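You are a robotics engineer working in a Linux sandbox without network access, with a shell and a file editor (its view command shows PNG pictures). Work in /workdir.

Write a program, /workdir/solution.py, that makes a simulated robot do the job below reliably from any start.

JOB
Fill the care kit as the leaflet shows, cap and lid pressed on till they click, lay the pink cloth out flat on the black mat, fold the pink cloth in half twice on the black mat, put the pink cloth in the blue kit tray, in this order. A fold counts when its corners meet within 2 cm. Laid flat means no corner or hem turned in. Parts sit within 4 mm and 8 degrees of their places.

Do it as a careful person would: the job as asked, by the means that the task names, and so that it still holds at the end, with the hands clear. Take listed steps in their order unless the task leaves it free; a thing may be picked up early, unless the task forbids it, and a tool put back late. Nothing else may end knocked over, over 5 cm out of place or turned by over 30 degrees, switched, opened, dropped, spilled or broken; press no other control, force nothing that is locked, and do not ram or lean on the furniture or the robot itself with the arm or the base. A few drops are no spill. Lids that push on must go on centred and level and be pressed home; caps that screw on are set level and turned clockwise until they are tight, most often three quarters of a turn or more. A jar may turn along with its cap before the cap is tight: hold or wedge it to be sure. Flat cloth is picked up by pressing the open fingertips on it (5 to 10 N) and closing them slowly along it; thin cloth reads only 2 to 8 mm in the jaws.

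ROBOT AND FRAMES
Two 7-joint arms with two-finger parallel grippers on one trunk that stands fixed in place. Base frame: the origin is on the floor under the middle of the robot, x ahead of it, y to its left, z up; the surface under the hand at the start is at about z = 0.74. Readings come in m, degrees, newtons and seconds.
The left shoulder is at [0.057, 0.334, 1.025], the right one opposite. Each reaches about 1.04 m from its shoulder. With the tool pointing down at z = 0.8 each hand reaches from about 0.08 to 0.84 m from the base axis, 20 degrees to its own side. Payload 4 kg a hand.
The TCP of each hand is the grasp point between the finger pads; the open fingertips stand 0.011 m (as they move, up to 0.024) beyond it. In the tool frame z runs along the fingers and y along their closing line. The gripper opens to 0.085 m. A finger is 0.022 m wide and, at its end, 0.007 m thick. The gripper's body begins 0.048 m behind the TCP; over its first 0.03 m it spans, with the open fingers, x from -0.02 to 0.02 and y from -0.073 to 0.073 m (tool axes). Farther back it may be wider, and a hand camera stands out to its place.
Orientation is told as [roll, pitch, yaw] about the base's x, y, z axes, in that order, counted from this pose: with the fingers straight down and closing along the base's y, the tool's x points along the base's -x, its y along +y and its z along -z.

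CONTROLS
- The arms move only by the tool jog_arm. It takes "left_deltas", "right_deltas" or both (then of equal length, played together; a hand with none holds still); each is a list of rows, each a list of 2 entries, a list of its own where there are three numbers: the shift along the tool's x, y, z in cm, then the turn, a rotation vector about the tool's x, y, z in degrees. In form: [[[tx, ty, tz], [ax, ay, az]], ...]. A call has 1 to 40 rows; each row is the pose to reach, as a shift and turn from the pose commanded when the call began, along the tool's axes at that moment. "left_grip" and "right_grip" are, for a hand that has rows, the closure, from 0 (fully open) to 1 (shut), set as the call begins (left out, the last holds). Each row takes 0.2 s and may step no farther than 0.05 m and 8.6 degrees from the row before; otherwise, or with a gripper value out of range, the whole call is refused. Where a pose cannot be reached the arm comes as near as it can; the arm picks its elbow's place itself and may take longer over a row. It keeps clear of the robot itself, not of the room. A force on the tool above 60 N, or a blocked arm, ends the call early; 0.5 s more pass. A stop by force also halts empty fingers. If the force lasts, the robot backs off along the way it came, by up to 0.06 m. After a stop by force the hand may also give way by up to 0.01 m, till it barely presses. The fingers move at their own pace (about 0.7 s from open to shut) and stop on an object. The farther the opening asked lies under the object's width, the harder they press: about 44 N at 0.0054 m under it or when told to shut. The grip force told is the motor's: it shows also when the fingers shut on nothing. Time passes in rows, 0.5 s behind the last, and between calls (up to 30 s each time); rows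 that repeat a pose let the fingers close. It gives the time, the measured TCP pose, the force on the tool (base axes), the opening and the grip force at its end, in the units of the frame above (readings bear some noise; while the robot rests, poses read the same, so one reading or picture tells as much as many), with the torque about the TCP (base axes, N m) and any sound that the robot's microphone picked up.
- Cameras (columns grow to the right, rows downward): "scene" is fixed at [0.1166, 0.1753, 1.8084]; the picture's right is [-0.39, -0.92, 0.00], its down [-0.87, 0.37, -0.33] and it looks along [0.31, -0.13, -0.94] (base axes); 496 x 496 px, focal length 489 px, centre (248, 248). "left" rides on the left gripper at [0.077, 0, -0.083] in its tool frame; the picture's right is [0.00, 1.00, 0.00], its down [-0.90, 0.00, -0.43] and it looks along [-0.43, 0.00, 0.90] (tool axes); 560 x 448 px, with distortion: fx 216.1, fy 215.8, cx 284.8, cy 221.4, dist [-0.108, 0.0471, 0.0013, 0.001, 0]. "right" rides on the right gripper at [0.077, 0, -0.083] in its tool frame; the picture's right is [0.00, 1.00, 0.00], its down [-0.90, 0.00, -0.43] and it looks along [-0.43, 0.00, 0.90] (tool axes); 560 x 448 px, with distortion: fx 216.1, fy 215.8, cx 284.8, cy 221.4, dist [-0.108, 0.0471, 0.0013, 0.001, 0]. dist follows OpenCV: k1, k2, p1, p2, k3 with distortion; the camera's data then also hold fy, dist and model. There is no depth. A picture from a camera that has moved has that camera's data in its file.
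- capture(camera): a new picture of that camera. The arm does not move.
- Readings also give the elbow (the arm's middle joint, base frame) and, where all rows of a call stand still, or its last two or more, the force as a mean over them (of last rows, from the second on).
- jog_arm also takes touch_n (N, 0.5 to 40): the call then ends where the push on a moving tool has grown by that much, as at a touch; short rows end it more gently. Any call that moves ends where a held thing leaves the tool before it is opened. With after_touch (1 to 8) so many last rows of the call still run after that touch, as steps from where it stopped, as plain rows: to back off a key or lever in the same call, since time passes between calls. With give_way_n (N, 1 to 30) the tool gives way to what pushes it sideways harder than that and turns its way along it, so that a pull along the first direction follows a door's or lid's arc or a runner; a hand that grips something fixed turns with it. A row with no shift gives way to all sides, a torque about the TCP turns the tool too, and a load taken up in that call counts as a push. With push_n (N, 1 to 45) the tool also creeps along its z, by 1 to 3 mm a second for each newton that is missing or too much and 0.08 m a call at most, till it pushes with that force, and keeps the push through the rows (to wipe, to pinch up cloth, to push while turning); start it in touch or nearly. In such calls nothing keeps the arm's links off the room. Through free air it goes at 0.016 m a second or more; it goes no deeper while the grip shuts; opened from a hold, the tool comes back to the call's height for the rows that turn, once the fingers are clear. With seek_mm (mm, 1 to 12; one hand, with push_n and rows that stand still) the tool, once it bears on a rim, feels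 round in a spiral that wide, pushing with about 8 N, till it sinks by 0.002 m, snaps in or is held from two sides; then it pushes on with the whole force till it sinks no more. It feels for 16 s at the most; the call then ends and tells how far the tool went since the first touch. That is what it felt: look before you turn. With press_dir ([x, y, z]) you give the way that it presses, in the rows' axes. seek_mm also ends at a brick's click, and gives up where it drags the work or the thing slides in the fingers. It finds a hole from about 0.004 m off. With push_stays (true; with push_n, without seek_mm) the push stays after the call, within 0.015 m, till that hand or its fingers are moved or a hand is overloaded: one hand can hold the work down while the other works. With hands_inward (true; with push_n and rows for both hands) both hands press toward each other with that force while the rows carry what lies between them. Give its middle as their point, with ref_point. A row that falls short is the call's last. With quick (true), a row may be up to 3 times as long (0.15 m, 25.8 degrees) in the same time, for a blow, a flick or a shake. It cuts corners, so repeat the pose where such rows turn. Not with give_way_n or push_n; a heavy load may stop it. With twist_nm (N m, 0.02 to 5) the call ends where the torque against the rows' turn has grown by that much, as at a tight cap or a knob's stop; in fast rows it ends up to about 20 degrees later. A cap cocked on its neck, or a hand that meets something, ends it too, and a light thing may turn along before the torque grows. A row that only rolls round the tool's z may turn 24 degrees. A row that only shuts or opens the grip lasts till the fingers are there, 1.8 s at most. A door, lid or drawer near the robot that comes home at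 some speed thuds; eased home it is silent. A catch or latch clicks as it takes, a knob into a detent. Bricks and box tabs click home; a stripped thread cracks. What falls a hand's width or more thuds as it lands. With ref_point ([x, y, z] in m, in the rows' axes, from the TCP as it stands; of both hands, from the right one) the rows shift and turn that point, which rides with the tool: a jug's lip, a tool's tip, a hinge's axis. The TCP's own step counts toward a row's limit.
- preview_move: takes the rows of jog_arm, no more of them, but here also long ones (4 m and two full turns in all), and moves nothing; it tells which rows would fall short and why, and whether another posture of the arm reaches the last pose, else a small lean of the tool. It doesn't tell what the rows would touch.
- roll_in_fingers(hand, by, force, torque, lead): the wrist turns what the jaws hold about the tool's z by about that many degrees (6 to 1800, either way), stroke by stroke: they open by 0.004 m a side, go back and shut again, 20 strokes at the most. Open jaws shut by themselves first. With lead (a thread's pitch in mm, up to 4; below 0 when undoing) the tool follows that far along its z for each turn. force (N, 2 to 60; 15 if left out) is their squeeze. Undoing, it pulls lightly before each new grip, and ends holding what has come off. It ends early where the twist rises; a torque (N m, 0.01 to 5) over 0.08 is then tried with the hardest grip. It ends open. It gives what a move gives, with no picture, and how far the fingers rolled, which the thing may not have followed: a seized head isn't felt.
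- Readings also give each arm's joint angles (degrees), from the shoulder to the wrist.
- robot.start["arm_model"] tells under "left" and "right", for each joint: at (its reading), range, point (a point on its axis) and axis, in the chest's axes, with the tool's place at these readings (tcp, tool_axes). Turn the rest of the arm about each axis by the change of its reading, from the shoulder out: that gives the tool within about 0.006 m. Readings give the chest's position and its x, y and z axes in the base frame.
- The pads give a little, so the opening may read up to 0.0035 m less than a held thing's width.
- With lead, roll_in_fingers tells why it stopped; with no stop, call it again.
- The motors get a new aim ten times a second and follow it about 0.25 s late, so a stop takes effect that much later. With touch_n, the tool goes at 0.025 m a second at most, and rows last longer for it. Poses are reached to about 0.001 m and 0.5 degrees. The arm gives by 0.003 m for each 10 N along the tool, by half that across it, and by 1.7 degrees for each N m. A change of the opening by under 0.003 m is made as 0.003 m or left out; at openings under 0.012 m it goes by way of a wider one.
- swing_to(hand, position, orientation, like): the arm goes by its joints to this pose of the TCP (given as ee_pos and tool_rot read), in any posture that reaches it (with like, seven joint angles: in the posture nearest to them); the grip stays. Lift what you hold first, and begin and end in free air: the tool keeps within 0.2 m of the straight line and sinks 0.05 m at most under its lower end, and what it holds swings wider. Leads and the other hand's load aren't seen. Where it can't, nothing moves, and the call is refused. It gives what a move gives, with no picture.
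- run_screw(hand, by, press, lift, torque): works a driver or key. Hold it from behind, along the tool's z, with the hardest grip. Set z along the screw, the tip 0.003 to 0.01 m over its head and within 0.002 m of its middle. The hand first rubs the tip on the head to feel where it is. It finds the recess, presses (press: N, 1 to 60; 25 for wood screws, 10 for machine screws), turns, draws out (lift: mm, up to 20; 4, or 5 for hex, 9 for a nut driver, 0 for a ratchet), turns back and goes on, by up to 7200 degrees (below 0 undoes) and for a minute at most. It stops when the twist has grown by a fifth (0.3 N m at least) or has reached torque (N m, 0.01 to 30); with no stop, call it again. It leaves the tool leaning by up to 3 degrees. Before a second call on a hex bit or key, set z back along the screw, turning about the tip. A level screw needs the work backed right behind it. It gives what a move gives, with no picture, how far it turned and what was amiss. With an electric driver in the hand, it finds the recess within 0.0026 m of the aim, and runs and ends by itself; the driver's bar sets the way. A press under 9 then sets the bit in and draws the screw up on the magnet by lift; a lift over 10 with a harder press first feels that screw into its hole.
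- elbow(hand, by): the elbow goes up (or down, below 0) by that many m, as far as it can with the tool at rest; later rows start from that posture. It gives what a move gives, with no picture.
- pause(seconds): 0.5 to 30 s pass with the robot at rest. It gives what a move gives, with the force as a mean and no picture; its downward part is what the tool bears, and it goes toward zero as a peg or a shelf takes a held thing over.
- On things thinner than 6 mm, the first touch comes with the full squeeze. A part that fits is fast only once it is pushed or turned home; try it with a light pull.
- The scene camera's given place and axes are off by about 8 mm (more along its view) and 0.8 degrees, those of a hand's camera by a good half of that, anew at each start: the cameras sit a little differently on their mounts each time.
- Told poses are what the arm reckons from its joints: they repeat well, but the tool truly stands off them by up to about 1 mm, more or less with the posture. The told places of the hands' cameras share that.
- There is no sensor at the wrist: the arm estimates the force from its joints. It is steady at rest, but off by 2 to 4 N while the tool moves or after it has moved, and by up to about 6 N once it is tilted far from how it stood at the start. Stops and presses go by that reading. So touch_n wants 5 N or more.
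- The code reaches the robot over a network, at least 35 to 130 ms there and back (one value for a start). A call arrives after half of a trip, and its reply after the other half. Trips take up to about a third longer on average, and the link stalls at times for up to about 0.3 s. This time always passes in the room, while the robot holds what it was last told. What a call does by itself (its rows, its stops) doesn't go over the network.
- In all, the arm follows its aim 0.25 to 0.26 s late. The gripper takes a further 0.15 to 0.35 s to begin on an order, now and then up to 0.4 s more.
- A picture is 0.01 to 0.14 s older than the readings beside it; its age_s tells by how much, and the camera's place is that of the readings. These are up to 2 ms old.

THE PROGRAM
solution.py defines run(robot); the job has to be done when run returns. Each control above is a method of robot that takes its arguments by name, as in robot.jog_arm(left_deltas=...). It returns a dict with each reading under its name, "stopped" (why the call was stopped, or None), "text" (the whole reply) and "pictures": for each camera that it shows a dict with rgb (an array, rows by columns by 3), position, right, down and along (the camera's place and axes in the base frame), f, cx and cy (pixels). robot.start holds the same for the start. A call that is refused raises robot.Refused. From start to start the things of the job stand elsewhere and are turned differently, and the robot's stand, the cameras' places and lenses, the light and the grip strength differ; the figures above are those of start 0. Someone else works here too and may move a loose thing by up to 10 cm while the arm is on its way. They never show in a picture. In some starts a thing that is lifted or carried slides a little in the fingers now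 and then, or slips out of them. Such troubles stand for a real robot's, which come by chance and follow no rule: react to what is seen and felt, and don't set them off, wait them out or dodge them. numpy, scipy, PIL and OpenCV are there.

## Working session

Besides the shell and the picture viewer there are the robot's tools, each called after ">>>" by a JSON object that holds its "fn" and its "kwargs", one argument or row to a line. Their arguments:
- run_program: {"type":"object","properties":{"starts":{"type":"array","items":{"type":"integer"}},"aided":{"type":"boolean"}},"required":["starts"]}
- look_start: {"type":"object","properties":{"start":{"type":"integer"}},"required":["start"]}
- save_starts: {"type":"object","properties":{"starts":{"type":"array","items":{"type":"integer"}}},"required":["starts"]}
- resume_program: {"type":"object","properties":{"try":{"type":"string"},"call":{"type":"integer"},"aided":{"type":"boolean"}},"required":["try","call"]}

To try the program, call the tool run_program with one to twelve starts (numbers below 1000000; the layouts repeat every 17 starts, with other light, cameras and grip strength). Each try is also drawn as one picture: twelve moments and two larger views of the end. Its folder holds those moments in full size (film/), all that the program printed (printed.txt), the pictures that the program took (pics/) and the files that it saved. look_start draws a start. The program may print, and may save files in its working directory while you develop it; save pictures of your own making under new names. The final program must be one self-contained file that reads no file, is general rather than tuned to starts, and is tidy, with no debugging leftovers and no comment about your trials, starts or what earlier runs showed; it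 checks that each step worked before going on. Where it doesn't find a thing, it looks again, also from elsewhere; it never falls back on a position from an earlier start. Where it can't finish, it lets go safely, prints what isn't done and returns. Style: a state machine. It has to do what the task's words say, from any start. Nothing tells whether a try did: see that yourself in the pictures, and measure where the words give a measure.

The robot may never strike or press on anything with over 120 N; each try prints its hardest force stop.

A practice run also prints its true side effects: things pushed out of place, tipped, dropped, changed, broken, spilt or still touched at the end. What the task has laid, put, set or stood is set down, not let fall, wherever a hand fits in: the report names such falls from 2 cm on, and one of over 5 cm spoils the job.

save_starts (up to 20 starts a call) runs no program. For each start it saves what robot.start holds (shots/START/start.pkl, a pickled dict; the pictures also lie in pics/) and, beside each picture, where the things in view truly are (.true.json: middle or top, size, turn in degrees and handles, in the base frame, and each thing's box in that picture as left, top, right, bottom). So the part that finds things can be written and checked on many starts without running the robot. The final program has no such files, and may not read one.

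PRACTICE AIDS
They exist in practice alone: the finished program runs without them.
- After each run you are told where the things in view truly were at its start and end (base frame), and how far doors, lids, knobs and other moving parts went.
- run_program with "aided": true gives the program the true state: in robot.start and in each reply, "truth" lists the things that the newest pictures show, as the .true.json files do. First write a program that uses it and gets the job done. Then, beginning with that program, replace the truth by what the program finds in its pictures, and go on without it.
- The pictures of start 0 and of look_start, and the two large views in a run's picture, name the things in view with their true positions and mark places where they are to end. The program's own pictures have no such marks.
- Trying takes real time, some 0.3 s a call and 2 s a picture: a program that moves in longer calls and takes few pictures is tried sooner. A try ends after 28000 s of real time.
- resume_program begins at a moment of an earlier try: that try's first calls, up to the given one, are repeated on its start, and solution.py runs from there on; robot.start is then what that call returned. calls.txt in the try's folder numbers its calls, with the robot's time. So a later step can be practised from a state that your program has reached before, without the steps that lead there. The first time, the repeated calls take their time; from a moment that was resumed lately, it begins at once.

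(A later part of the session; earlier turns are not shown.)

```bash
cd /workdir; cat src/60_clothmoves.py; cat src/40_cloth.py
```

```text
@dataclass(frozen=True)
class Grip:
    """A way to pinch cloth: the open fingertips press on it and gather a ridge as they close."""
    opening: float
    outside: float  # how far beyond the given point the outer finger starts
    roll: float  # lowers the outer finger to the mat while the inner one stands on the cloth
    follow: float  # 0.5 keeps the inner finger in its place while they close, 0 their middle


RIDGE = Grip(0.047, 0.0235, 0.0, 0.0)  # astride a line to fold along
HEM = Grip(0.044, 0.003, 0.5, 0.5)
FLAP = Grip(0.036, 0.018, 0.0, 0.5)  # astride a fold that stands up
TWO_LAYERS = 0.00255  # a ridge of one layer reads less in the jaws


@dataclass(frozen=True, eq=False)
class Hold:
    """A pinch: the open hand's pose on the cloth, and the way from its outer finger to its inner one."""
    pose: Pose
    inward: np.ndarray
    grip: Grip
    cost: float = 0.0
    turn: float = 0.0  # what the hand has to turn by to line the held hem up
    level: float = TABLE  # the height of the fingertips when they bear on the cloth

    def closed_to(self, opening, z):
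        """The pose for this opening, with the fingertips at height z."""
        pose, grip = self.pose, self.grip
        spot = pose.point + pose.axes[:, 2] * tip_length(grip.opening) + self.inward * (grip.opening - opening) * grip.follow
        roll = grip.roll * np.sign(self.inward @ towards(pose.heading + 90))
        return fingertips_on(at(spot, z), pose.heading, pose.pitch, roll, opening)


def astride(hand, point, inward, pitch, level=TABLE):
    """The hold that gathers a ridge from point on inward. The hand leans about the fingertips' edges at point."""
    ahead = azimuth(hand, point)
    heading = ahead + wrap(bearing(-inward) - ahead)
    middle = at(point + inward * 0.011 * towards(pitch)[0], TABLE)
    return Hold(fingertips_on(middle, heading, pitch, 0, RIDGE.opening), towards(heading + 90), RIDGE, level=level)


def hands_apart(left, right):
    """Can both hands take these poses without meeting, or one of them being under the other arm?"""
    body = np.vstack(hand_pieces(HEM.opening))[::3]
    one, other = (pose.point + body @ pose.axes.T for pose in (left, right))
    return norm(one[:, None] - other).min() > 0.07 and all(
        norm(np.linspace(SHOULDER[hand], own.point, 20)[:, :2] - beside.point[:2]).min() > 0.14
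        for hand, own, beside in (('left', left, right), ('right', right, left)))


class ClothMoves(Machine):
    """What the hands can do with cloth. The left hand does the looking and the dragging."""

    def __init__(self, hands):
        super().__init__(hands)
        self.mat = self.room = self.shape = None

    def look_at_cloth(self, z, *likely):
        """Looks at the likely spots (in the mat's frame), then from elsewhere till the cloth is all in view."""
        best = None
        for x, y in (*likely, (0, 0), (0.1, 0.12), (0.3, 0.1), (0, -0.3), (0.1, 0.3), (-0.15, 0)):
            beyond = max(0, x - 0.14)
            pose = lookout('left', self.mat.world([x - beyond, y, 0]), 0.42, pitch=8 + 120 * beyond)
            view = self.look_from('left', pose, FULL_OPENING)
            shape, whole = cloth_shape(view, self.mat.world([x, y, 0]), self.room, z)
            if shape and (whole or best is None or shape.area > best.area):
                best = shape
            if whole:
                break
        if best is None:
            raise GiveUp('the cloth is nowhere to be seen')
        self.shape = best
        return best

    def hover(self, hand, pose, opening):
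        """Brings the hand over the cloth, a hand's width short of pose."""
        now, above = self.hands.pose[hand], pose.shifted(UP * 0.02 - pose.axes[:, 2] * 0.05)
        high = above.at_least(OVER_PARTS + 0.04)
        self.hands.move(**{hand: [high if now.point[2] > OVER_PARTS else now, above]}, opening=opening)

    # ---- dragging

    def sliding_way(self, start, end):
        """Poses that take the left fingertips from start to end, or None."""
        points = np.linspace(at(start, TABLE), at(end, TABLE), 2 + int(norm(end - start) / 0.1))
        ahead, ways = azimuth('left', points.mean(0)), []
        for turn in (0, 45, -45, 90, -90):
            way = [self.room.touching('left', point, ahead + turn) for point in points]
            if all(way):
                ways.append((max(norm(pose.angles[1:]) for pose in way) + abs(turn) / 5, way))
                if ways[-1][0] < 20:
                    break
        return min(ways, key=lambda option: option[0])[1] if ways else None

    def slide(self, way):
        """Draws the cloth's top layer along with the shut left fingertips, through the given poses."""
        self.hover('left', way[0], 0.0)
        self.hands.move(left=way[0].shifted(UP * 0.014), step=0.02)
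        landing = [way[0].shifted(UP * z) for z in (0.007, 0.002)]
        self.hands.bear_down(self.hands.paths({'left': landing + [pose.shifted(-UP * 0.0012) for pose in way[:1] + way + way[-1:]]}, 0.01))
        self.hands.move(left=way[-1].shifted(UP * 0.04))

    # ---- pinching

    def holds_at(self, hand, point, inward, grip, slacks=(0,)):
        """The pinches that the hand can make at point, closing along inward or turned from it by one of the slacks."""
        for flip, slack in itertools.product((90, -90), slacks):
            closing = spin(slack) @ inward
            spot = at(point + closing * (grip.opening / 2 - grip.outside - 0.011 * abs(towards(slack)[1])), TABLE)
            ahead = azimuth(hand, spot)
            heading = ahead + wrap(bearing(closing) + flip - ahead)
            pose = self.room.touching(hand, spot, heading, grip.opening, level=True, most=45)
            if pose:
                yield Hold(pose, closing, grip, abs(slack) / 15 + (pose.pitch / 30) ** 2 + abs(heading - ahead) / 200)

    def best_hold(self, hand, point, inward, grip):
        return min(self.holds_at(hand, point, inward, grip), key=lambda hold: hold.cost, default=None)

    def approach(self, holds):
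        """Brings the hands over their holds. Tells whether the cloth still lies where it was seen."""
        for hand, hold in holds.items():
            self.hover(hand, hold.pose, hold.grip.opening)
        return self.shape.lies_in(self.hands.look(hand))

    def bear_down(self, holds, opening, depths, shut=False):
        self.hands.bear_down({hand: [hold.closed_to(opening, hold.level - depth) for depth in depths]
                              for hand, hold in holds.items()}, 0.0 if shut else opening)

    def land(self, holds):
        """Presses the hovering fingertips on the cloth. Returns the holds with the heights that they met it at."""
        opening = max(hold.grip.opening for hold in holds.values())
        self.hands.move(**{hand: hold.closed_to(opening, TABLE + 0.016) for hand, hold in holds.items()})
        self.bear_down(holds, opening, (-0.009, -0.003, 0.002, 0.005, 0.005))
        return {hand: replace(hold, level=TABLE + (self.hands.measured(hand).point - hold.closed_to(opening, TABLE).point)[2])
                for hand, hold in holds.items()}

    def gather(self, holds):
        """Shuts the landed fingers step by step. Tells whether all hands hold cloth."""
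        for opening in np.arange(0.012, max(map(self.hands.opening, holds)) - 0.002, 0.006)[::-1]:
            self.bear_down(holds, opening, [0.004])
        self.bear_down(holds, 0.004, [0.002] * 3, shut=True)
        self.bear_down(holds, 0.004, [-0.003] * 2, shut=True)
        return self.holding(*holds)

    def stand_on_lower_hem(self, hem, back):
        """Fingertips only draw the layer that they stand on. So the hovering right hand slides the upper of two layers
        back from their hem, then leans till the fingertips' outer edges stand on the lower one. Returns that hold."""
        def hem_now():
            points = hem + np.linspace(-0.016, 0.016, 11)[:, None] * np.cross(UP, back)
            return hem - back * (hem_shift(self.hands.look('right'), points, -back) or 0)

        hem = hem_now()
        edge = hem - back * 0.005
        hold = self.land({'right': astride('right', edge, back, 2)})['right']
        self.bear_down({'right': hold}, RIDGE.opening, [0.0005])
        for _ in range(6):  # the lower layer may slide along for a while
            if (edge - hem) @ back < 0.0025:
                edge = hem + back * 0.0037
                self.bear_down({'right': astride('right', edge, back, 2, hold.level)}, RIDGE.opening, [0.0005] * 3)
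                hem = hem_now()
        leaning = [astride('right', edge, back, pitch, hold.level - 0.0012) for pitch in (2, -4, -10, -16, -22, -28, -28)]
        self.hands.bear_down({'right': [hold.closed_to(RIDGE.opening, hold.level - 0.004) for hold in leaning]})
        return leaning[-1]

    def draw_taut(self, hold, back):
        """The right hand strokes its ridge's upper layer out to the hem again. Tells whether it then holds the ridge."""
        stroke = [(11, 7), (22, 7), (22, 2), (22, -1), (22, -1), (17, -1), (11, -1), (6, -1), (6, -1), (6, 2), (6, 5), (1, 5), (1, 4)]
        for opening, steps in ((0.0135, [(0, 4)] * 3), (0.0135, stroke), (0.0, [(1, 4)] * 4)):  # mm back and up
            self.hands.bear_down({'right': [hold.closed_to(opening, hold.level + z / 1000).shifted(back * x / 1000)
                                            for x, z in steps]}, opening)
        return self.holding('right')

    def pinch_flap(self, hold, height):
        """Shuts the hovering right hand on a fold, with the fingertips at this height. Tells whether it holds it."""
        self.hands.move(right=hold.closed_to(FLAP.opening, TABLE + 0.02), step=0.012)
        for opening in (FLAP.opening, 0.027, 0.018, 0.012, 0.0):
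            self.hands.bear_down({'right': [hold.closed_to(max(opening, 0.004), TABLE + height)] * 3}, opening)
        return self.holding('right')

    def spread(self, holds):
        """Undoes a pinch: the fingertips stroke the ridge flat as they open."""
        for opening in (0.014, 0.026, 0.038):
            self.bear_down(holds, opening, [0.001])
        self.let_go(*holds)

    def holding(self, *hands):
        return all(self.hands.opening(hand) > 0.001 for hand in hands)

    def carry(self, stations, step):
        self.hands.move(**{hand: [station[hand] for station in stations] for hand in stations[0]}, step=step)

    def let_go(self, *hands, wipe=np.zeros(3)):
        """Opens the hands a little, strokes the cloth along wipe and lifts them off; the right one goes to rest."""
        poses = {hand: self.hands.pose[hand] for hand in hands}
        self.hands.play({hand: [pose] * 2 for hand, pose in poses.items()}, max(0.03, *map(self.hands.opening, hands)))
        for shift, step in ((wipe, 0.008), (wipe + UP * 0.055, 0.015)):
            self.hands.move(**{hand: pose.shifted(shift) for hand, pose in poses.items()}, step=step)
        if 'right' in hands:
            now = self.hands.pose['right']
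            self.hands.move(right=[now.shifted([-0.03, -0.04, 0.09]), REST['right']])

    # ---- hanging it up and laying it down

    def raise_ridge(self, height):
        self.carry([{hand: fingertips_on(at(pose.tip, TABLE + height), pose.heading, pose.pitch, 0, 0)
                     for hand, pose in self.hands.pose.items()}], 0.012)

    def leaves_cloth_at(self, point):
        """Does the right hand see a layer lying at point, under the ridge that it has raised?"""
        view, points = self.hands.look('right'), at(point, TABLE) + grid(0.004, 0.002)
        return is_pink(view.rgb[view.pixels(points)]).mean() > 0.6

    def trail(self, end, onward, run, wipe):
        """Lifts the ridge that both hands hold till the halves hang together, and lays them down behind it.

        On its way down the ridge travels by run, which unrolls corners that meet the mat the wrong way round.
        It comes to rest across the way onward, with its middle at end.
        """
        def station(middle, height, share=1.0):
            turn = share * wrap(2 * (bearing(poses['left'].tip - poses['right'].tip) - bearing(onward) - 90)) / -2
            return {hand: fingertips_on(at(middle + spin(turn) @ (pose.tip - start) * 0.995, TABLE + height),
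                                        pose.heading + turn, pose.pitch, 0, 0) for hand, pose in poses.items()}

        poses = dict(self.hands.pose)
        start = (poses['left'].tip + poses['right'].tip) / 2
        self.carry([station(start, 0.165, 0), station(end - run, 0.165)], 0.02)
        self.carry([station(end - run * left, height)
                    for left, height in ((0.93, 0.128), (0.74, 0.112), (0.45, 0.07), (0.115, 0.02), (0, 0.006))], 0.015)
        self.let_go(*poses, wipe=onward * wipe)

    def corner_holds(self, hand, tip, way):
        """The pinches near a tip, on the hem that leads (way) to the other hand."""
        sign = 1 if hand == 'left' else -1
        spots = [azimuth(hand, self.mat.world([x, 0.1 * sign, 0])) for x in (-0.2, 0.12)]
        point, along, stray = self.shape.edge(tip, way, 0.04)
        turn = wrap(-90 * sign - bearing(along))
        for hold in self.holds_at(hand, point, np.cross(UP, along) * way, HEM, (0, 15, -15)):
            if all(abs(hold.pose.heading + turn - spot) < 135 for spot in spots):
                yield replace(hold, turn=turn, cost=hold.cost + 6 * ramp(stray, 0.002, 0.008))

    def pair_holds(self, first, second):
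        """Holds for both hands at two tips that follow each other counterclockwise, or None."""
        ends, pairs = [(first, 1), (second, -1)], []
        for left, right in (ends, ends[::-1]):
            if left[0].point[1] > right[0].point[1] - 0.05:
                pairs += itertools.product(self.corner_holds('left', *left), self.corner_holds('right', *right))
        for left, right in sorted(pairs, key=lambda pair: pair[0].cost + pair[1].cost):
            if hands_apart(left.pose, right.pose):
                return {'left': left, 'right': right}

    def shake_out(self, holds):
        """Lifts the cloth by a hem, pulls that taut and lays the cloth down away from the robot."""
        def station(middle, gap, share=1.0):
            across = towards(90 + (1 - share) * (bearing(left - right) - 90))
            return {hand: tips_at(middle + side * gap / 2 * across, holds[hand].pose.heading + share * holds[hand].turn)
                    for hand, side in (('left', 1), ('right', -1))}

        if not self.approach(holds) or not self.gather(self.land(holds)):
            return self.let_go(*holds)
        left, right = (self.hands.pose[hand].tip for hand in ('left', 'right'))
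        gap, top = norm(left - right), self.mat.world([-0.1, -0.015, 0])
        self.carry([station(at((left + right) / 2 * (1 - share) + top * share, TABLE + z), gap, share)
                    for share, z in ((0, 0.04), (0.25, 0.15), (0.5, 0.23), (0.75, 0.3), (1, 0.32))], 0.035)
        self.hands.feel('left', self.hands.pose['left'].shifted(towards(90) * max(0.01, 0.29 - gap)), 5)
        if not self.holding(*holds):
            raise Interrupted('the cloth slipped')
        gap = norm(self.hands.pose['left'].tip - self.hands.pose['right'].tip) - 0.008
        self.carry([station(self.mat.world([x, -0.015, z]), gap)
                    for x, z in ((-0.2, 0.31), (-0.2, 0.26), (-0.08, 0.13), (0.05, 0.03), (0.085, 0.005))], 0.025)
        self.let_go(*holds, wipe=towards(0) * 0.035)


# ---------------------------------------------------------------------------- the cloth

SIDE = 0.298
MAT_HALF = np.array([0.195, 0.22])
MAT_OUTLINE = Outline(*rectangle(-MAT_HALF, MAT_HALF, 0.0), np.array([-0.5, 1.0, 0.0]))


def spot_mat(view):
    """A rough place of the black mat, or None."""
    black = spot_rectangle(view, 'dark', TABLE, 0.06)
    if black is None or abs(max(black[1]) - 2 * MAT_HALF[1]) > 0.04:
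        return None
    middle, sides, turn = black
    return Place(at(middle, TABLE), wrap(2 * (turn + 90 * (sides[0] > sides[1]))) / 2)


def is_pink(rgb):
    red, green, blue = np.moveaxis(rgb, -1, 0)
    excess = 0.65 * red + 0.35 * blue - green
    return (excess > np.maximum(12, 0.12 * red)) & (blue > 0.85 * green) & (red > 0.97 * blue) & (green > 0.35 * red)


class Room:
    """What the hands must keep clear of at the mat: the filled kit, and all that hides the table behind the mat."""

    STEP = 0.005

    def __init__(self, mat, views, kit):
        self.mat, self.kit = mat, kit
        cells = mat.origin + grid(0.6, self.STEP)
        on_mat = self.margin(cells) > -0.005
        free = (cells[:, 0] < mat.origin[0] + 0.13) | (np.abs(kit.tray.local(cells)[:, :2]) < TRAY_HALF + 0.015).all(1)
        for view in views:
            free |= view.shows(cells) & ((view.colour_at(cells, 'table') > 0.4) | is_pink(view.rgb[view.pixels(cells)])
                                         | on_mat & (view.colour_at(cells, 'dark') > 0.5))
        self.first, self.gaps = cells[0], distance_transform_edt(~opened(square(~free), 5)) * self.STEP

    def margin(self, points):
        """How far inside the mat's edges the points lie."""
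        return (MAT_HALF - np.abs(self.mat.local(points)[..., :2])).min(-1)

    def on_table(self, points, margin):
        """Do the points lie this far inside the table's edges and the tray's side?"""
        x, y, _ = np.moveaxis(self.mat.local(points), -1, 0)
        return np.minimum.reduce([x + 0.225, 0.27 - y, y + 0.225]) > margin

    def in_tray(self, points, margin):
        """Do the points lie this far inside the tray's compartment?"""
        return (np.abs(self.kit.tray.local(points) - COMPARTMENT)[..., :2] < 0.097 - margin).all(-1)

    def gap(self, points):
        """How far the points lie from what stands behind the mat."""
        index = np.rint((points - self.first) / self.STEP).astype(int).clip(0, len(self.gaps) - 1)
        return self.gaps[index[..., 0], index[..., 1]]

    def admits(self, pose, body):
        """Is there room for the hand, given by the points of its body, at pose?"""
        points = pose.point + body @ pose.axes.T
        return self.gap(points).min() > 0.012 and clearance(points, self.kit.tray, self.kit.standing()) > 0.008

    def touching(self, hand, point, heading, opening=0.0, level=False, most=54):
        """The pose with the fingertips on point that leans least, or None. If level, both touch."""
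        body = np.vstack(hand_pieces(opening))
        for pitch, roll in LEANS:
            if math.hypot(pitch, roll) > most:
                return None
            if roll == 0 or not level and pitch % 9 == roll % 9 == 0:
                pose = fingertips_on(point, heading, pitch, roll, opening)
                if reachable(hand, pose) and reachable(hand, pose.shifted(UP * 0.04)) and self.admits(pose, body):
                    return pose


def fingertips_on(point, heading, pitch, roll, opening):
    """The pose in which the fingertips' middle is over point and their lowest edge as high as it."""
    pose = Pose(point, heading, pitch, roll)
    edge = np.abs(pose.axes[2, :2]) @ [0.011, opening / 2 + 0.007]
    return pose.holding([0, 0, tip_length(opening)], point + UP * edge)


def line_through(points):
    """A line's middle and direction, and how far the points stray from it."""
    middle = points.mean(0)
    along = np.linalg.svd(points - middle, full_matrices=False)[2][0]
    along *= np.sign(along @ (points[-1] - points[0]))
    return middle, along, np.abs((points - middle) @ np.cross(UP, along)).max()


def crossing(point, along, other, other_along):
    return point + along * np.linalg.lstsq(np.array([along, -other_along]).T, other - point, rcond=None)[0][0]


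def hem_shift(view, points, outward):
    """How far outward the cloth's edge lies from the points where it was, or None if it is not near them."""
    offsets, strength = view.edges(np.maximum(view.rgb @ [1, -1, 0], 0), points, np.tile(-outward, (len(points), 1)), 0.012)
    return -np.median(offsets[strength > 0.3]) if (strength > 0.3).mean() > 0.5 else None


@dataclass(frozen=True, eq=False)
class Tip:
    """A point where the cloth's outline turns. flaw is near 0 where it looks like a true, flat corner."""
    index: int
    point: np.ndarray
    ahead: np.ndarray  # the outline's direction from here, counterclockwise
    behind: np.ndarray  # and clockwise
    angle: float
    flaw: float

    @property
    def inward(self):
        return unit(self.ahead + self.behind)

    @property
    def inside(self):
        """Where a fingertip just fits on it."""
        return self.point + 0.016 * self.inward


class Shape:
    """The cloth as seen from above. Its outline has a point each mm, counterclockwise."""

    def __init__(self, outline):
        self.outline = outline
        moments = cv2.moments((outline[:, :2] * 1000).astype(np.float32))
        self.area = moments['m00'] / 1e6
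        self.middle = at(np.array([moments['m10'], moments['m01']]) / moments['m00'] / 1000, outline[0, 2])
        behind, ahead = (np.roll(outline, shift, 0) - outline for shift in (14, -14))
        angles = np.degrees(np.arctan2(np.cross(ahead, behind)[:, 2], (ahead * behind).sum(1))) % 360
        self.tips = [self.tip(k) for k in np.flatnonzero(angles < 140)
                     if angles[k] == angles.take(k + np.arange(-12, 13), mode='wrap').min()]

    def stretch(self, index, first, last):
        """The outline's points from first to last mm beyond index."""
        return self.outline.take(index + np.arange(first, last, np.sign(last)), 0, mode='wrap')

    def tip(self, index):
        (middle, ahead, stray), (other, behind, other_stray) = (
            line_through(self.stretch(index, 5 * way, 30 * way)) for way in (1, -1))
        angle = (bearing(behind) - bearing(ahead)) % 360
        apex = crossing(middle, ahead, other, behind)
        blunt = norm(self.stretch(index, -6, 7) - apex).min()
        bowed = max(line_through(self.stretch(index, 5 * way, 70 * way))[2] for way in (1, -1))
        flaw = (abs(angle - 90) / 10 + max(0, blunt - 0.0015) / 0.001 + max(0, stray - 0.0006, other_stray - 0.0006) / 0.0007
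                + min(1.0, max(0, bowed - 0.002) / 0.003))
        return Tip(index, apex if blunt < 0.005 else self.outline[index], ahead, behind, angle, flaw)

    def edge(self, tip, way, distance):
        """The outline at this distance from the tip, counterclockwise (way 1) or clockwise (-1):
        its point, its direction away from the tip, and how far it strays from a straight line on the way."""
        mm = round(distance * 1000)
        point, along, _ = line_through(self.stretch(tip.index, (mm - 16) * way, (mm + 17) * way))
        return point, along, line_through(self.stretch(tip.index, 5 * way, (mm + 17) * way))[2]

    def hems(self):
        """Spots just inside the outline: how little it looks like one layer's hem there, the spot and the way inward."""
        for index in range(0, len(self.outline), 10):
            _, along, stray = line_through(self.stretch(index, -30, 31))
            gap = min((norm(tip.point - self.outline[index]) for tip in self.tips), default=1.0)
            inward = np.cross(UP, along)
            yield 10 * ramp(gap, 0.08, 0.02) + 6 * ramp(stray, 0.003, 0.01), self.outline[index] + 0.016 * inward, inward

    def corners(self):
        """Where the lines of its four sides meet: near right, far right, far left, near left."""
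        middle, _, turn = cv2.minAreaRect(self.outline[:, :2].astype(np.float32))
        offsets, sides = self.outline - at(middle, self.middle[2]), []
        for outward in (towards(wrap(4 * turn) / 4 + a) for a in (180, -90, 0, 90)):
            along = offsets @ np.cross(UP, outward)
            side = self.outline[(offsets @ outward > 0) & (np.abs(along) < 0.75 * along.max())]
            x, y, *point = cv2.fitLine(side[:, :2].astype(np.float32) * 1000, cv2.DIST_HUBER, 0, 0.01, 0.01).ravel()
            sides.append((at(point, self.middle[2] * 1000) / 1000, at((x, y), 0)))
        return np.array([crossing(*sides[k], *sides[(k + 1) % 4]) for k in range(4)])

    @cached_property
    def whole(self):
        """The place of the whole square whose sides follow most of the outline."""
        def flush(values):
            low, high = values.min() + SIDE / 2, values.max() - SIDE / 2
            middles = (low, high) if low - high > 0.012 else [(low + high) / 2]
            return max((np.exp(-((np.abs(values - middle) - SIDE / 2) / 0.005) ** 2).sum(), middle) for middle in middles)

        def fit(turn):
            (one, x), (other, y) = (flush(values) for values in (self.outline @ spin(turn)).T[:2])
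            return one + other, Place(spin(turn) @ [x, y, self.middle[2]], turn)

        return max(map(fit, np.arange(-45, 45, 0.5)), key=lambda option: option[0])[1]

    def shortfalls(self):
        """Points round the whole square, and the way from the outline to each."""
        rim = self.whole.world([point for point in grid(SIDE / 2, SIDE / 4) if np.abs(point).max() > 0.4 * SIDE])
        return rim, rim - self.outline[norm(rim[:, None] - self.outline).argmin(1)]

    @cached_property
    def lack(self):
        """By how much the outline falls short of the whole square, where it does most."""
        return norm(self.shortfalls()[1]).max()

    def is_flat(self, slack):
        return self.area > 0.955 * SIDE ** 2 and self.lack < slack

    def lies_in(self, view):
        """Does the view show the cloth's edges where they were?"""
        inward = np.cross(UP, unit(np.roll(self.outline, -5, 0) - np.roll(self.outline, 5, 0)))
        inside, outside = self.outline + 0.008 * inward, self.outline - 0.008 * inward
        fits = is_pink(view.rgb[view.pixels(inside)]) & ~is_pink(view.rgb[view.pixels(outside)])
        shown = view.shows(inside) & view.shows(outside)
        return fits[shown].sum() > 0.7 * shown.sum()

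    def is_rectangle(self, width, length):
        """Is this the shape of layers of that size whose edges lie on each other?"""
        sides = sorted(cv2.minAreaRect(self.outline[:, :2].astype(np.float32))[1])
        return np.abs(np.subtract(sides, (width, length))).max() < 0.018 and self.area > 0.84 * width * length

    def dragged(self, start, ends, points):
        """Where the points get to and how far the cloth turns, as it trails behind start going to each of the ends."""
        arm, axis, shifts = norm(start - self.middle), unit(start - self.middle), ends - start
        off = np.arctan2(np.cross(axis, shifts)[:, 2], shifts @ axis)
        turns = off - 2 * np.arctan(np.tan(off / 2) * np.exp(-norm(shifts) / (arm + self.area / 6 / arm)))
        spins = Rotation.from_rotvec(turns[:, None] * UP).as_matrix()
        return ends[:, None] + np.einsum('kij,pj->kpi', spins, points - start), np.degrees(turns)

    def hem(self, outward, point):
        """The outline's outermost point on the line through point, as a finger's width meets it."""
        beside = np.abs((self.outline - point) @ np.cross(UP, outward))
        return point + outward * ((self.outline[beside < beside.min() + 0.01] - point) @ outward).max()

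    def share_beyond(self, a, b):
        """The share of the area that lies to the right of the line from a to b."""
        right = np.cross(UP, unit(a - b))
        cut = self.outline - np.minimum((self.outline - a) @ right, 0)[:, None] * right
        return cv2.contourArea(cut[:, :2].astype(np.float32)) / self.area


def cloth_shape(view, middle, room, z=TABLE):
    """The shape of the cloth round middle, or None, and whether all of it is in view."""
    cells = at(middle, z) + grid(0.34, 0.001)
    image = square(np.stack([view.sample(view.rgb[..., k], cells) for k in range(3)], -1))
    red, shown = image[..., 0], square(view.shows(cells))
    glaring = (red > 200) & square((room.margin(cells) > 0) & (room.gap(cells) > 0.01) | room.in_tray(cells, 0.004))
    mask = largest(opened(shown & (is_pink(cv2.GaussianBlur(image, (0, 0), 1)) | glaring), 7)).astype(np.uint8)
    if mask.sum() < 3000:
        return None, False
    # The edge lies where the red is halfway between the cloth's and the ground's.
    inside, near = (grow(mask, np.ones((7, 7))) > 0 for grow in (cv2.erode, cv2.dilate))
    high, low = (cv2.GaussianBlur(red * zone, (0, 0), 4) / (cv2.GaussianBlur(np.float32(zone), (0, 0), 4) + 1e-9)
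                 for zone in (inside, ~near))
    mask = inside | near & np.where(high > low + 25, red > (high + low) / 2, mask > 0)
    contour = max(cv2.findContours(mask.astype(np.uint8), cv2.RETR_EXTERNAL, cv2.CHAIN_APPROX_NONE)[0], key=len)[:, 0]
    outline = gaussian_filter1d(square(cells)[contour[:, 1], contour[:, 0]], 1.0, axis=0, mode='wrap')
    outline = outline[::int(np.sign(cv2.contourArea(outline[:, :2].astype(np.float32), True)))]
    outline = np.vstack([outline, outline[:1]])
    run = np.r_[0, np.cumsum(norm(np.diff(outline, axis=0)))]
    outline = np.stack([np.interp(np.arange(0, run[-1], 0.001), run, column) for column in outline.T], -1)
    return Shape(outline), bool(np.pad(shown[1:-1, 1:-1], 1)[near].all())
```

```bash
cd /workdir; diff dev/src_ctx14a/61_clothjob.py src/61_clothjob.py; diff dev/src_ctx14a/40_cloth.py src/40_cloth.py; diff dev/src_ctx14a/60_clothmoves.py src/60_clothmoves.py; cat dev/e37.py; cat dev/nokit.py; cat dev/mk.sh; cat dev/spy.py
```

```text
2a3,5
> CLOTH_STEPS = ['lay the cloth flat', 'fold it in half', 'fold it in half again', 'put it in the tray']
> 
> 
11a15,18
>         self.steps_done = 0
> 
>     def undone(self):
>         return CLOTH_STEPS[self.steps_done:]
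47a55
>             self.steps_done = 3
49a58
>             self.steps_done = 2
50a60
>         self.steps_done = 0
55c65,66
<         if shape.is_flat(0.01 if self.stalled < 3 else 0.02):
---
>         if shape.is_flat(0.011 if self.stalled < 3 else 0.02):
>             self.steps_done = int(on_mat)
81c92,95
<         """Draws a heap's most corner-like tip over the mat, so that the cloth trails out behind it."""
---
>         """Draws a heap over the mat, so that the cloth trails out behind the fingertips.
> 
>         A fold that they press on stays creased, so they stand on a flat corner, or else on a long stretch of hem.
>         """
85,87c99,102
<         for tip in shape.tips:
<             way, length = unit(ends - tip.inside + 1e-9), norm(ends - tip.inside)
<             outward = unit(unit(tip.point - shape.middle) - 0.5 * tip.inward)
---
>         corners = [(0.5 * tip.flaw + 12 * ramp(tip.flaw, 2.3, 2.9), tip.inside, tip.inward) for tip in shape.tips]
>         for doubt, start, inward in corners + [(3 + doubt, *hem) for doubt, *hem in shape.hems()]:
>             way, length = unit(ends - start + 1e-9), norm(ends - start)
>             outward = unit(unit(start - shape.middle) - 0.5 * inward)
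89c104
<             cost = (min(tip.flaw, 5) + 5 * (1 - way @ outward) + 4 * ramp(length, 0.14, 0.0)
---
>             cost = (doubt + 5 * (1 - way @ outward) + 4 * ramp(length, 0.14, 0.0)
91c106
<             options.append((cost.min(), tip.inside, ends[cost.argmin()]))
---
>             options.append((cost.min(), start, ends[cost.argmin()]))
114c129
<                     + 2 / (1 + self.stalled) * np.clip(tip.flaw - 1.5, 0, 6) + (slants / 35) ** 2)
---
>                     + 25 / (1 + self.stalled) * ramp(tip.flaw, 1.8, 3.3) + (slants / 35) ** 2)
175c190,191
<             self.trail(self.mat.world([0.04, -0.048, 0]), self.mat.way(0), 0.21, 0.025)
---
>             self.raise_ridge(0.04)
>             self.trail(self.mat.world([0.04, -0.048, 0]), self.mat.way(0), 0.21 * self.mat.way(0), 0.025)
190c206
<         right, left = self.stand_on_lower_hem(hem, back), astride('left', fold - back * VAR['inside'], -back, VAR['pitch'])
---
>         right, left = self.stand_on_lower_hem(hem, back), astride('left', fold + back * 0.01, -back, 0)
194,197c210,216
<             self.folds = 2
<             self.trail(self.mat.world([0.0, -0.125, 0]), self.mat.way(-90), 0.28, 0.0)
<         else:
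<             self.spread(holds)
---
>             self.raise_ridge(0.04)
>             if not self.leaves_cloth_at(self.hands.pose['right'].tip + back * 0.02):
>                 self.folds = 2  # a slant toward the first fold draws the slack out of the layer on the mat
>                 self.trail(self.mat.world([0.035, -0.125, 0]), self.mat.way(-90), 0.28 * self.mat.way(-73), 0.0)
>                 return self.inspect
>             self.raise_ridge(0.008)
>         self.spread(holds)
154a155,162
>     def hems(self):
>         """Spots just inside the outline: how little it looks like one layer's hem there, the spot and the way inward."""
>         for index in range(0, len(self.outline), 10):
>             _, along, stray = line_through(self.stretch(index, -30, 31))
>             gap = min((norm(tip.point - self.outline[index]) for tip in self.tips), default=1.0)
>             inward = np.cross(UP, along)
>             yield 10 * ramp(gap, 0.08, 0.02) + 6 * ramp(stray, 0.003, 0.01), self.outline[index] + 0.016 * inward, inward
> 
170c170
<         for opening, steps in ((VAR['w'], [(0, 4)] * 3), (VAR['w'], stroke), (0.0, [(1, 4)] * 4)):  # mm back and up
---
>         for opening, steps in ((0.0135, [(0, 4)] * 3), (0.0135, stroke), (0.0, [(1, 4)] * 4)):  # mm back and up
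205a206,214
>     def raise_ridge(self, height):
>         self.carry([{hand: fingertips_on(at(pose.tip, TABLE + height), pose.heading, pose.pitch, 0, 0)
>                      for hand, pose in self.hands.pose.items()}], 0.012)
> 
>     def leaves_cloth_at(self, point):
>         """Does the right hand see a layer lying at point, under the ridge that it has raised?"""
>         view, points = self.hands.look('right'), at(point, TABLE) + grid(0.004, 0.002)
>         return is_pink(view.rgb[view.pixels(points)]).mean() > 0.6
> 
209,210c218,219
<         On its way down the ridge travels onward by run, which unrolls corners that meet the mat the wrong way round.
<         It comes to rest across that way, with its middle at end.
---
>         On its way down the ridge travels by run, which unrolls corners that meet the mat the wrong way round.
>         It comes to rest across the way onward, with its middle at end.
219,221c228,229
<         self.carry([station(start, 0.04, 0)], 0.012)
<         self.carry([station(start, 0.165, 0), station(end - onward * run, 0.165)], 0.02)
<         self.carry([station(end - onward * run * left, height)
---
>         self.carry([station(start, 0.165, 0), station(end - run, 0.165)], 0.02)
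>         self.carry([station(end - run * left, height)
CAP = 620
_inspect0 = ClothJob.inspect
def _inspect(self):
    global CAP
    folds = self.folds
    if folds: CAP = 900
    state = _inspect0(self)
    if folds and not self.folds: _note('REJECTED'); return None
    return state
ClothJob.inspect = _inspect


def _run(robot):
    hands = Hands(robot); kit = SPY.job = KitJob(hands)
    kit.begin(); kit.calibrate()
    for n in KIT_ORDER: kit.seated[n] = kit.tray.local(kit.seat_of(n))
    try: ClothJob(hands, kit).run()
    except GiveUp as reason: print('Not done:', reason)
#!/bin/bash
# mk.sh [extra dev files]: build solution.py with the development wrapper
cd /workdir; cat src/*.py dev/spy.py "$@" > solution.py; python3 -m py_compile solution.py


# ---- development wrapper
import builtins, time as _time, pickle as _pickle
CAP = 1e9
_log = open('log.txt', 'a', buffering=1)
def print(*a): builtins.print(*a, file=_log)
_NAMES = dict(tin='silver polish tin', blower='red dust blower', mist='blue mist bottle', lid='purple tin lid', cap='orange pump cap', brush='yellow port brush', swab='green swab tube', dropper='brown dropper bottle', tray='blue kit tray', cloth='pink cloth', mat='black mat')
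def _r(v, k=1000, n=1): return (np.asarray(v, float) * k).round(n).tolist()
def _i(v): return np.rint(np.asarray(v, float) * 1000).astype(int).tolist()
class Spy:
    def __init__(s, r):
        s.r = r; s.start = r.start; s.Refused = r.Refused; s.n = 0; s.truth = {}; s.t0 = _time.time(); s.take(r.start); s.last = r.start; s.job = None; s.story = []; s.state = ''; s.dbg = None
    def take(s, out):
        s.truth.update({t['name']: t for t in out.get('truth', [])})
    def T(s, n): return s.truth.get(_NAMES[n])
    def C(s): return np.array(s.T('cloth')['own_corners']) if s.T('cloth') else None
    def __getattr__(s, name):
        def call(**kw):
            out = getattr(s.r, name)(**kw); s.n += 1; s.take(out)
            if name != 'capture': s.last = out
            notes = ' '.join(l for l in out['text'].split('\n') if not l.startswith(('left_', 'right_', 'time_s', 'chest', 'left joints', 'right joints', 'truth')))
            if name == 'capture':
                h = kw['camera']; print(f'  #{s.n} capture {h}')
                if h == 'scene': return out
                cv2.imwrite(f'shot_{s.n:03d}.png', out['pictures'][h]['rgb'][..., ::-1]) if isinstance(s.job, ClothJob) else 0; q = s.job.hands.measured(h); _pickle.dump((out['pictures'][h], (q.point, *q.angles), s.job.hands.opening(h), s.job.hands.mounts.get(h), out.get('truth')), open(f'cap_{s.n:03d}.pkl', 'wb'))
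            else:
                hs = [h for h in ('left', 'right') if h + '_deltas' in kw or kw.get('hand') == h]
                opts = {k: (round(float(v), 2) if isinstance(v, float) else v) for k, v in kw.items() if not k.endswith('deltas') and k not in ('press_dir', 'position', 'orientation', 'like')}
                print(f'  #{s.n} t={out["time_s"]}', opts, *[f"{h[0]} {_r(out[h+'_ee_pos'])} {out[h+'_tool_rot']} F={out[h+'_force']} w={out[h+'_gripper_width']*1000:.1f}/{out[h+'_gripper_force']}" for h in hs], notes[:260])
                if getattr(s.job, 'held', None) and s.T(s.job.held[0]): t = s.T(s.job.held[0]); print('      inhand', s.job.held[0], _r(np.array(t['centre']) - out['right_ee_pos'], n=0), t['tilt'])
                if isinstance(s.job, ClothJob) and s.job.mat and s.T('cloth'): print('      cloth', _i(s.C() - s.job.mat.origin), s.T('cloth').get('lies_open'))
            return out
        return call
def _trace(cls, name, show=None):
    f = getattr(cls, name)
    def g(self, *a, **k):
        if show is None:
            SPY.job = self; SPY.state = name; print(f'STATE {name} t={SPY.last.get("time_s")} wall={_time.time()-SPY.t0:.0f}')
            if SPY.last.get('time_s', 0) > CAP and name in ('inspect', 'survey', 'pick'): raise GiveUp('CAP')
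        out = f(self, *a, **k)
        if show: print('   ', name, show(self, out, *a))
        return out
    g.__name__ = name
    setattr(cls, name, g)
def _tracef(name, show):
    f = globals()[name]
    def g(*a, **k):
        out = f(*a, **k); print('   ', name, show(out, *a)); return out
    globals()[name] = g
def _err(n, p):
    t = SPY.T(n)
    return f'{n} {_r(p)}' + (f' err {_r((np.array(p) - t["centre"])[:2])} z {t["foot_top_z"]} tilt {t["tilt"]}' if t else '')
_PN = {id(p): n for n, p in PARTS.items()}
_HELP = {'find_mat', 'find_tray', 'empty_pockets', 'standing', 'short_of_goal', 'holds', 'let_go_', 'look_at_cloth', 'undone', 'missing'}
for _c in (KitJob, ClothJob):
    for _n in [n for n, f in vars(_c).items() if hasattr(f, '__code__') and n not in _HELP and f.__code__.co_argcount == 1 and not f.__code__.co_flags & 4]: _trace(_c, _n)
for _n in ('recover', 'survey'): _trace(KitJob, _n, lambda s, o, _n=_n: SPY.story.append(_n[:3]))
_trace(KitJob, 'check', lambda s, o: SPY.story.append(('' if o == s.pick else '!') + 'k'))
_trace(ClothMoves, 'leaves_cloth_at', lambda s, o, p: o and _note('DROPPED'))
_trace(KitJob, 'measure', lambda s, o, n, *a: None if o is None else _err(n, o))
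_trace(KitJob, 'picking_pose', lambda s, o, n: (n, o.angles.round()))
_trace(Part, 'spot', lambda s, o, *a: (_err(_PN[id(s)], o[0]), round(float(o[1]), 2)))
_tracef('align', lambda o, *a: (_r(o[0].origin[:2]), round(o[0].turn, 2), None if o[1] is None else _r(o[1]), round(float(o[2]), 2)))
_tracef('centre_of_rings', lambda o, v, g, *a: (_r(o), 'moved', _r((o - g)[:2])))

def _px(p): return tuple(int(round(x)) for x in ((SPY.dbg[1][1] + .27 - p[1]) * 1000, (SPY.dbg[1][0] + .27 - p[0]) * 1000))
def _save(): cv2.imwrite(SPY.dbg[2], SPY.dbg[0])
def _note(text):
    SPY.story.append(text); print('  NOTE', text)
    if SPY.dbg: SPY.dbg[3] += 1; cv2.putText(SPY.dbg[0], text, (4, 540 - 24 * SPY.dbg[3]), 0, .8, (0, 255, 255), 2, cv2.LINE_AA); _save()
def _drawn(o, view, middle, room, z=TABLE):
    shape, whole = o
    if shape is None or not whole: return None
    cells = at(middle, z) + grid(0.27, 0.001)[::-1]
    im = np.ascontiguousarray(square(np.stack([view.sample(view.rgb[..., k], cells) for k in (2, 1, 0)], -1)).astype(np.uint8))
    im[square((room.gap(cells) > 0) & (room.gap(cells) < .006))] = (0, 0, 200)
    SPY.dbg = [im, middle, f'dbg_{SPY.n:03d}.png', 0]
    for t in shape.tips:
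        c = (0, 255, 0) if t.flaw < 2 else (0, 160, 255)
        cv2.circle(im, _px(t.point), 5, c, 1, cv2.LINE_AA); cv2.putText(im, f'{t.flaw:.1f}', np.add(_px(t.point), (7, -5)).tolist(), 0, .6, c, 1, cv2.LINE_AA)
    C = SPY.C()
    if C is not None:
        for k, c in enumerate(C):
            cv2.drawMarker(im, _px(c), (255, 255, 0), cv2.MARKER_TILTED_CROSS, 7); cv2.putText(im, f'c{k}' + (f':{(c[2]-TABLE)*1000:.0f}' if c[2] > TABLE + .0075 else ''), np.add(_px(c), (5, 18)).tolist(), 0, .6, (255, 255, 0), 1, cv2.LINE_AA)
    _note(f'{shape.area / SIDE ** 2 * 100:.0f}'); print('    open', SPY.T('cloth') and SPY.T('cloth').get('lies_open'))
    folds = getattr(SPY.job, 'folds', 0)
    if C is not None and folds == 1:
        o = np.argsort(-C[:, 1]); L, R = (sorted(k, key=lambda i: -SPY.flat[i, 0]) for k in (o[:2], o[2:]))
        _note('T-B' + ''.join(str(_i((C[k[1]] - C[k[0]])[:2])).replace(' ', '') for k in (L, R)))
    elif C is not None and folds == 2: _note(f'all{_i(norm(C[:, None] - C).max())}'); _note(''.join(str(_i((C[k] - C[np.argmax(SPY.flat @ [1, -1, 0])])[:2])).replace(' ', '') for k in np.argsort(-SPY.flat @ [2, -1, 0])[1:]))
    elif C is not None: SPY.flat = C
    return round(shape.area, 4), [(_i(t.point[:2] - room.mat.origin[:2]), round(t.angle), round(float(t.flaw), 1)) for t in shape.tips]
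_tracef('cloth_shape', _drawn)
_tracef('hem_shift', lambda o, *a: o and _r(o))
def _slid(s, o, way):
    cv2.arrowedLine(SPY.dbg[0], _px(way[0].tip), _px(way[-1].tip), (0, 0, 255), 2, cv2.LINE_AA, tipLength=.1); _save(); SPY.story.append({'smooth': 'S', 'draw_out': 'D', 'centre': 'C', 'iron': 'I'}.get(SPY.state, '?'))
    return [(_i(q.tip - s.mat.origin), q.angles.round().tolist()) for q in way]
_trace(ClothMoves, 'slide', _slid)
def _pinched(s, o, holds):
    out = []
    for h, hold in holds.items():
        p = hold.pose.point + hold.pose.axes[:, 2] * tip_length(hold.grip.opening); y = hold.pose.axes[:, 1] * hold.grip.opening / 2
        cv2.line(SPY.dbg[0], _px(p - y), _px(p + y), (255, 0, 0) if s.holding(h) else (0, 0, 255), 2, cv2.LINE_AA); cv2.putText(SPY.dbg[0], h[0], np.add(_px(p), (6, 0)).tolist(), 0, .6, (255, 0, 0), 1, cv2.LINE_AA)
        out.append((h, hold.pose.angles.round().tolist(), round(hold.turn), s.hands.opening(h)))
    _save(); SPY.story.append('P' + '/'.join(f'{s.hands.opening(h) * 1000:.1f}' for h in holds))
    return out
_trace(ClothMoves, 'gather', _pinched)
_trace(Shape, 'lies_in', lambda s, o, v: o or _note('MOVED'))
_trace(Shape, 'is_flat', lambda s, o, sl: (o, _i(s.lack), s.whole.turn))
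_trace(Shape, 'is_rectangle', lambda s, o, w, l: (o, _i(sorted(cv2.minAreaRect(s.outline[:, :2].astype(np.float32))[1])), round(s.area / w / l, 2)))
_trace(ClothMoves, 'trail', lambda s, o, *a: '')
_lg = ClothMoves.let_go
def _let_go(self, *hs, **k):
    SPY.story.append('J' + '/'.join(f'{self.hands.opening(h) * 1000:.1f}' for h in hs)); _lg(self, *hs, **k)
ClothMoves.let_go = _let_go
for _n, _t in (('draw_taut', 'R'), ('pinch_flap', 'F')): _trace(ClothMoves, _n, lambda s, o, *a, _t=_t: SPY.story.append(f'{_t}{s.hands.opening("right") * 1000:.1f}'))
_trace(Shape, 'corners', lambda s, o: ('sides', _i(norm(o - np.roll(o, -1, 0))), 'diag', _i(norm(o[:2] - o[2:]))))
_hs0 = hem_shift
def hem_shift(*a):
    o = _hs0(*a); SPY.story.append('h-' if o is None else f'h{o * 1000:.0f}'); return o
_run = run
def run(robot):
    global SPY
    SPY = Spy(robot)
    try: _run(SPY)
    finally: print('STORY', ' '.join(SPY.story))
    pass
```

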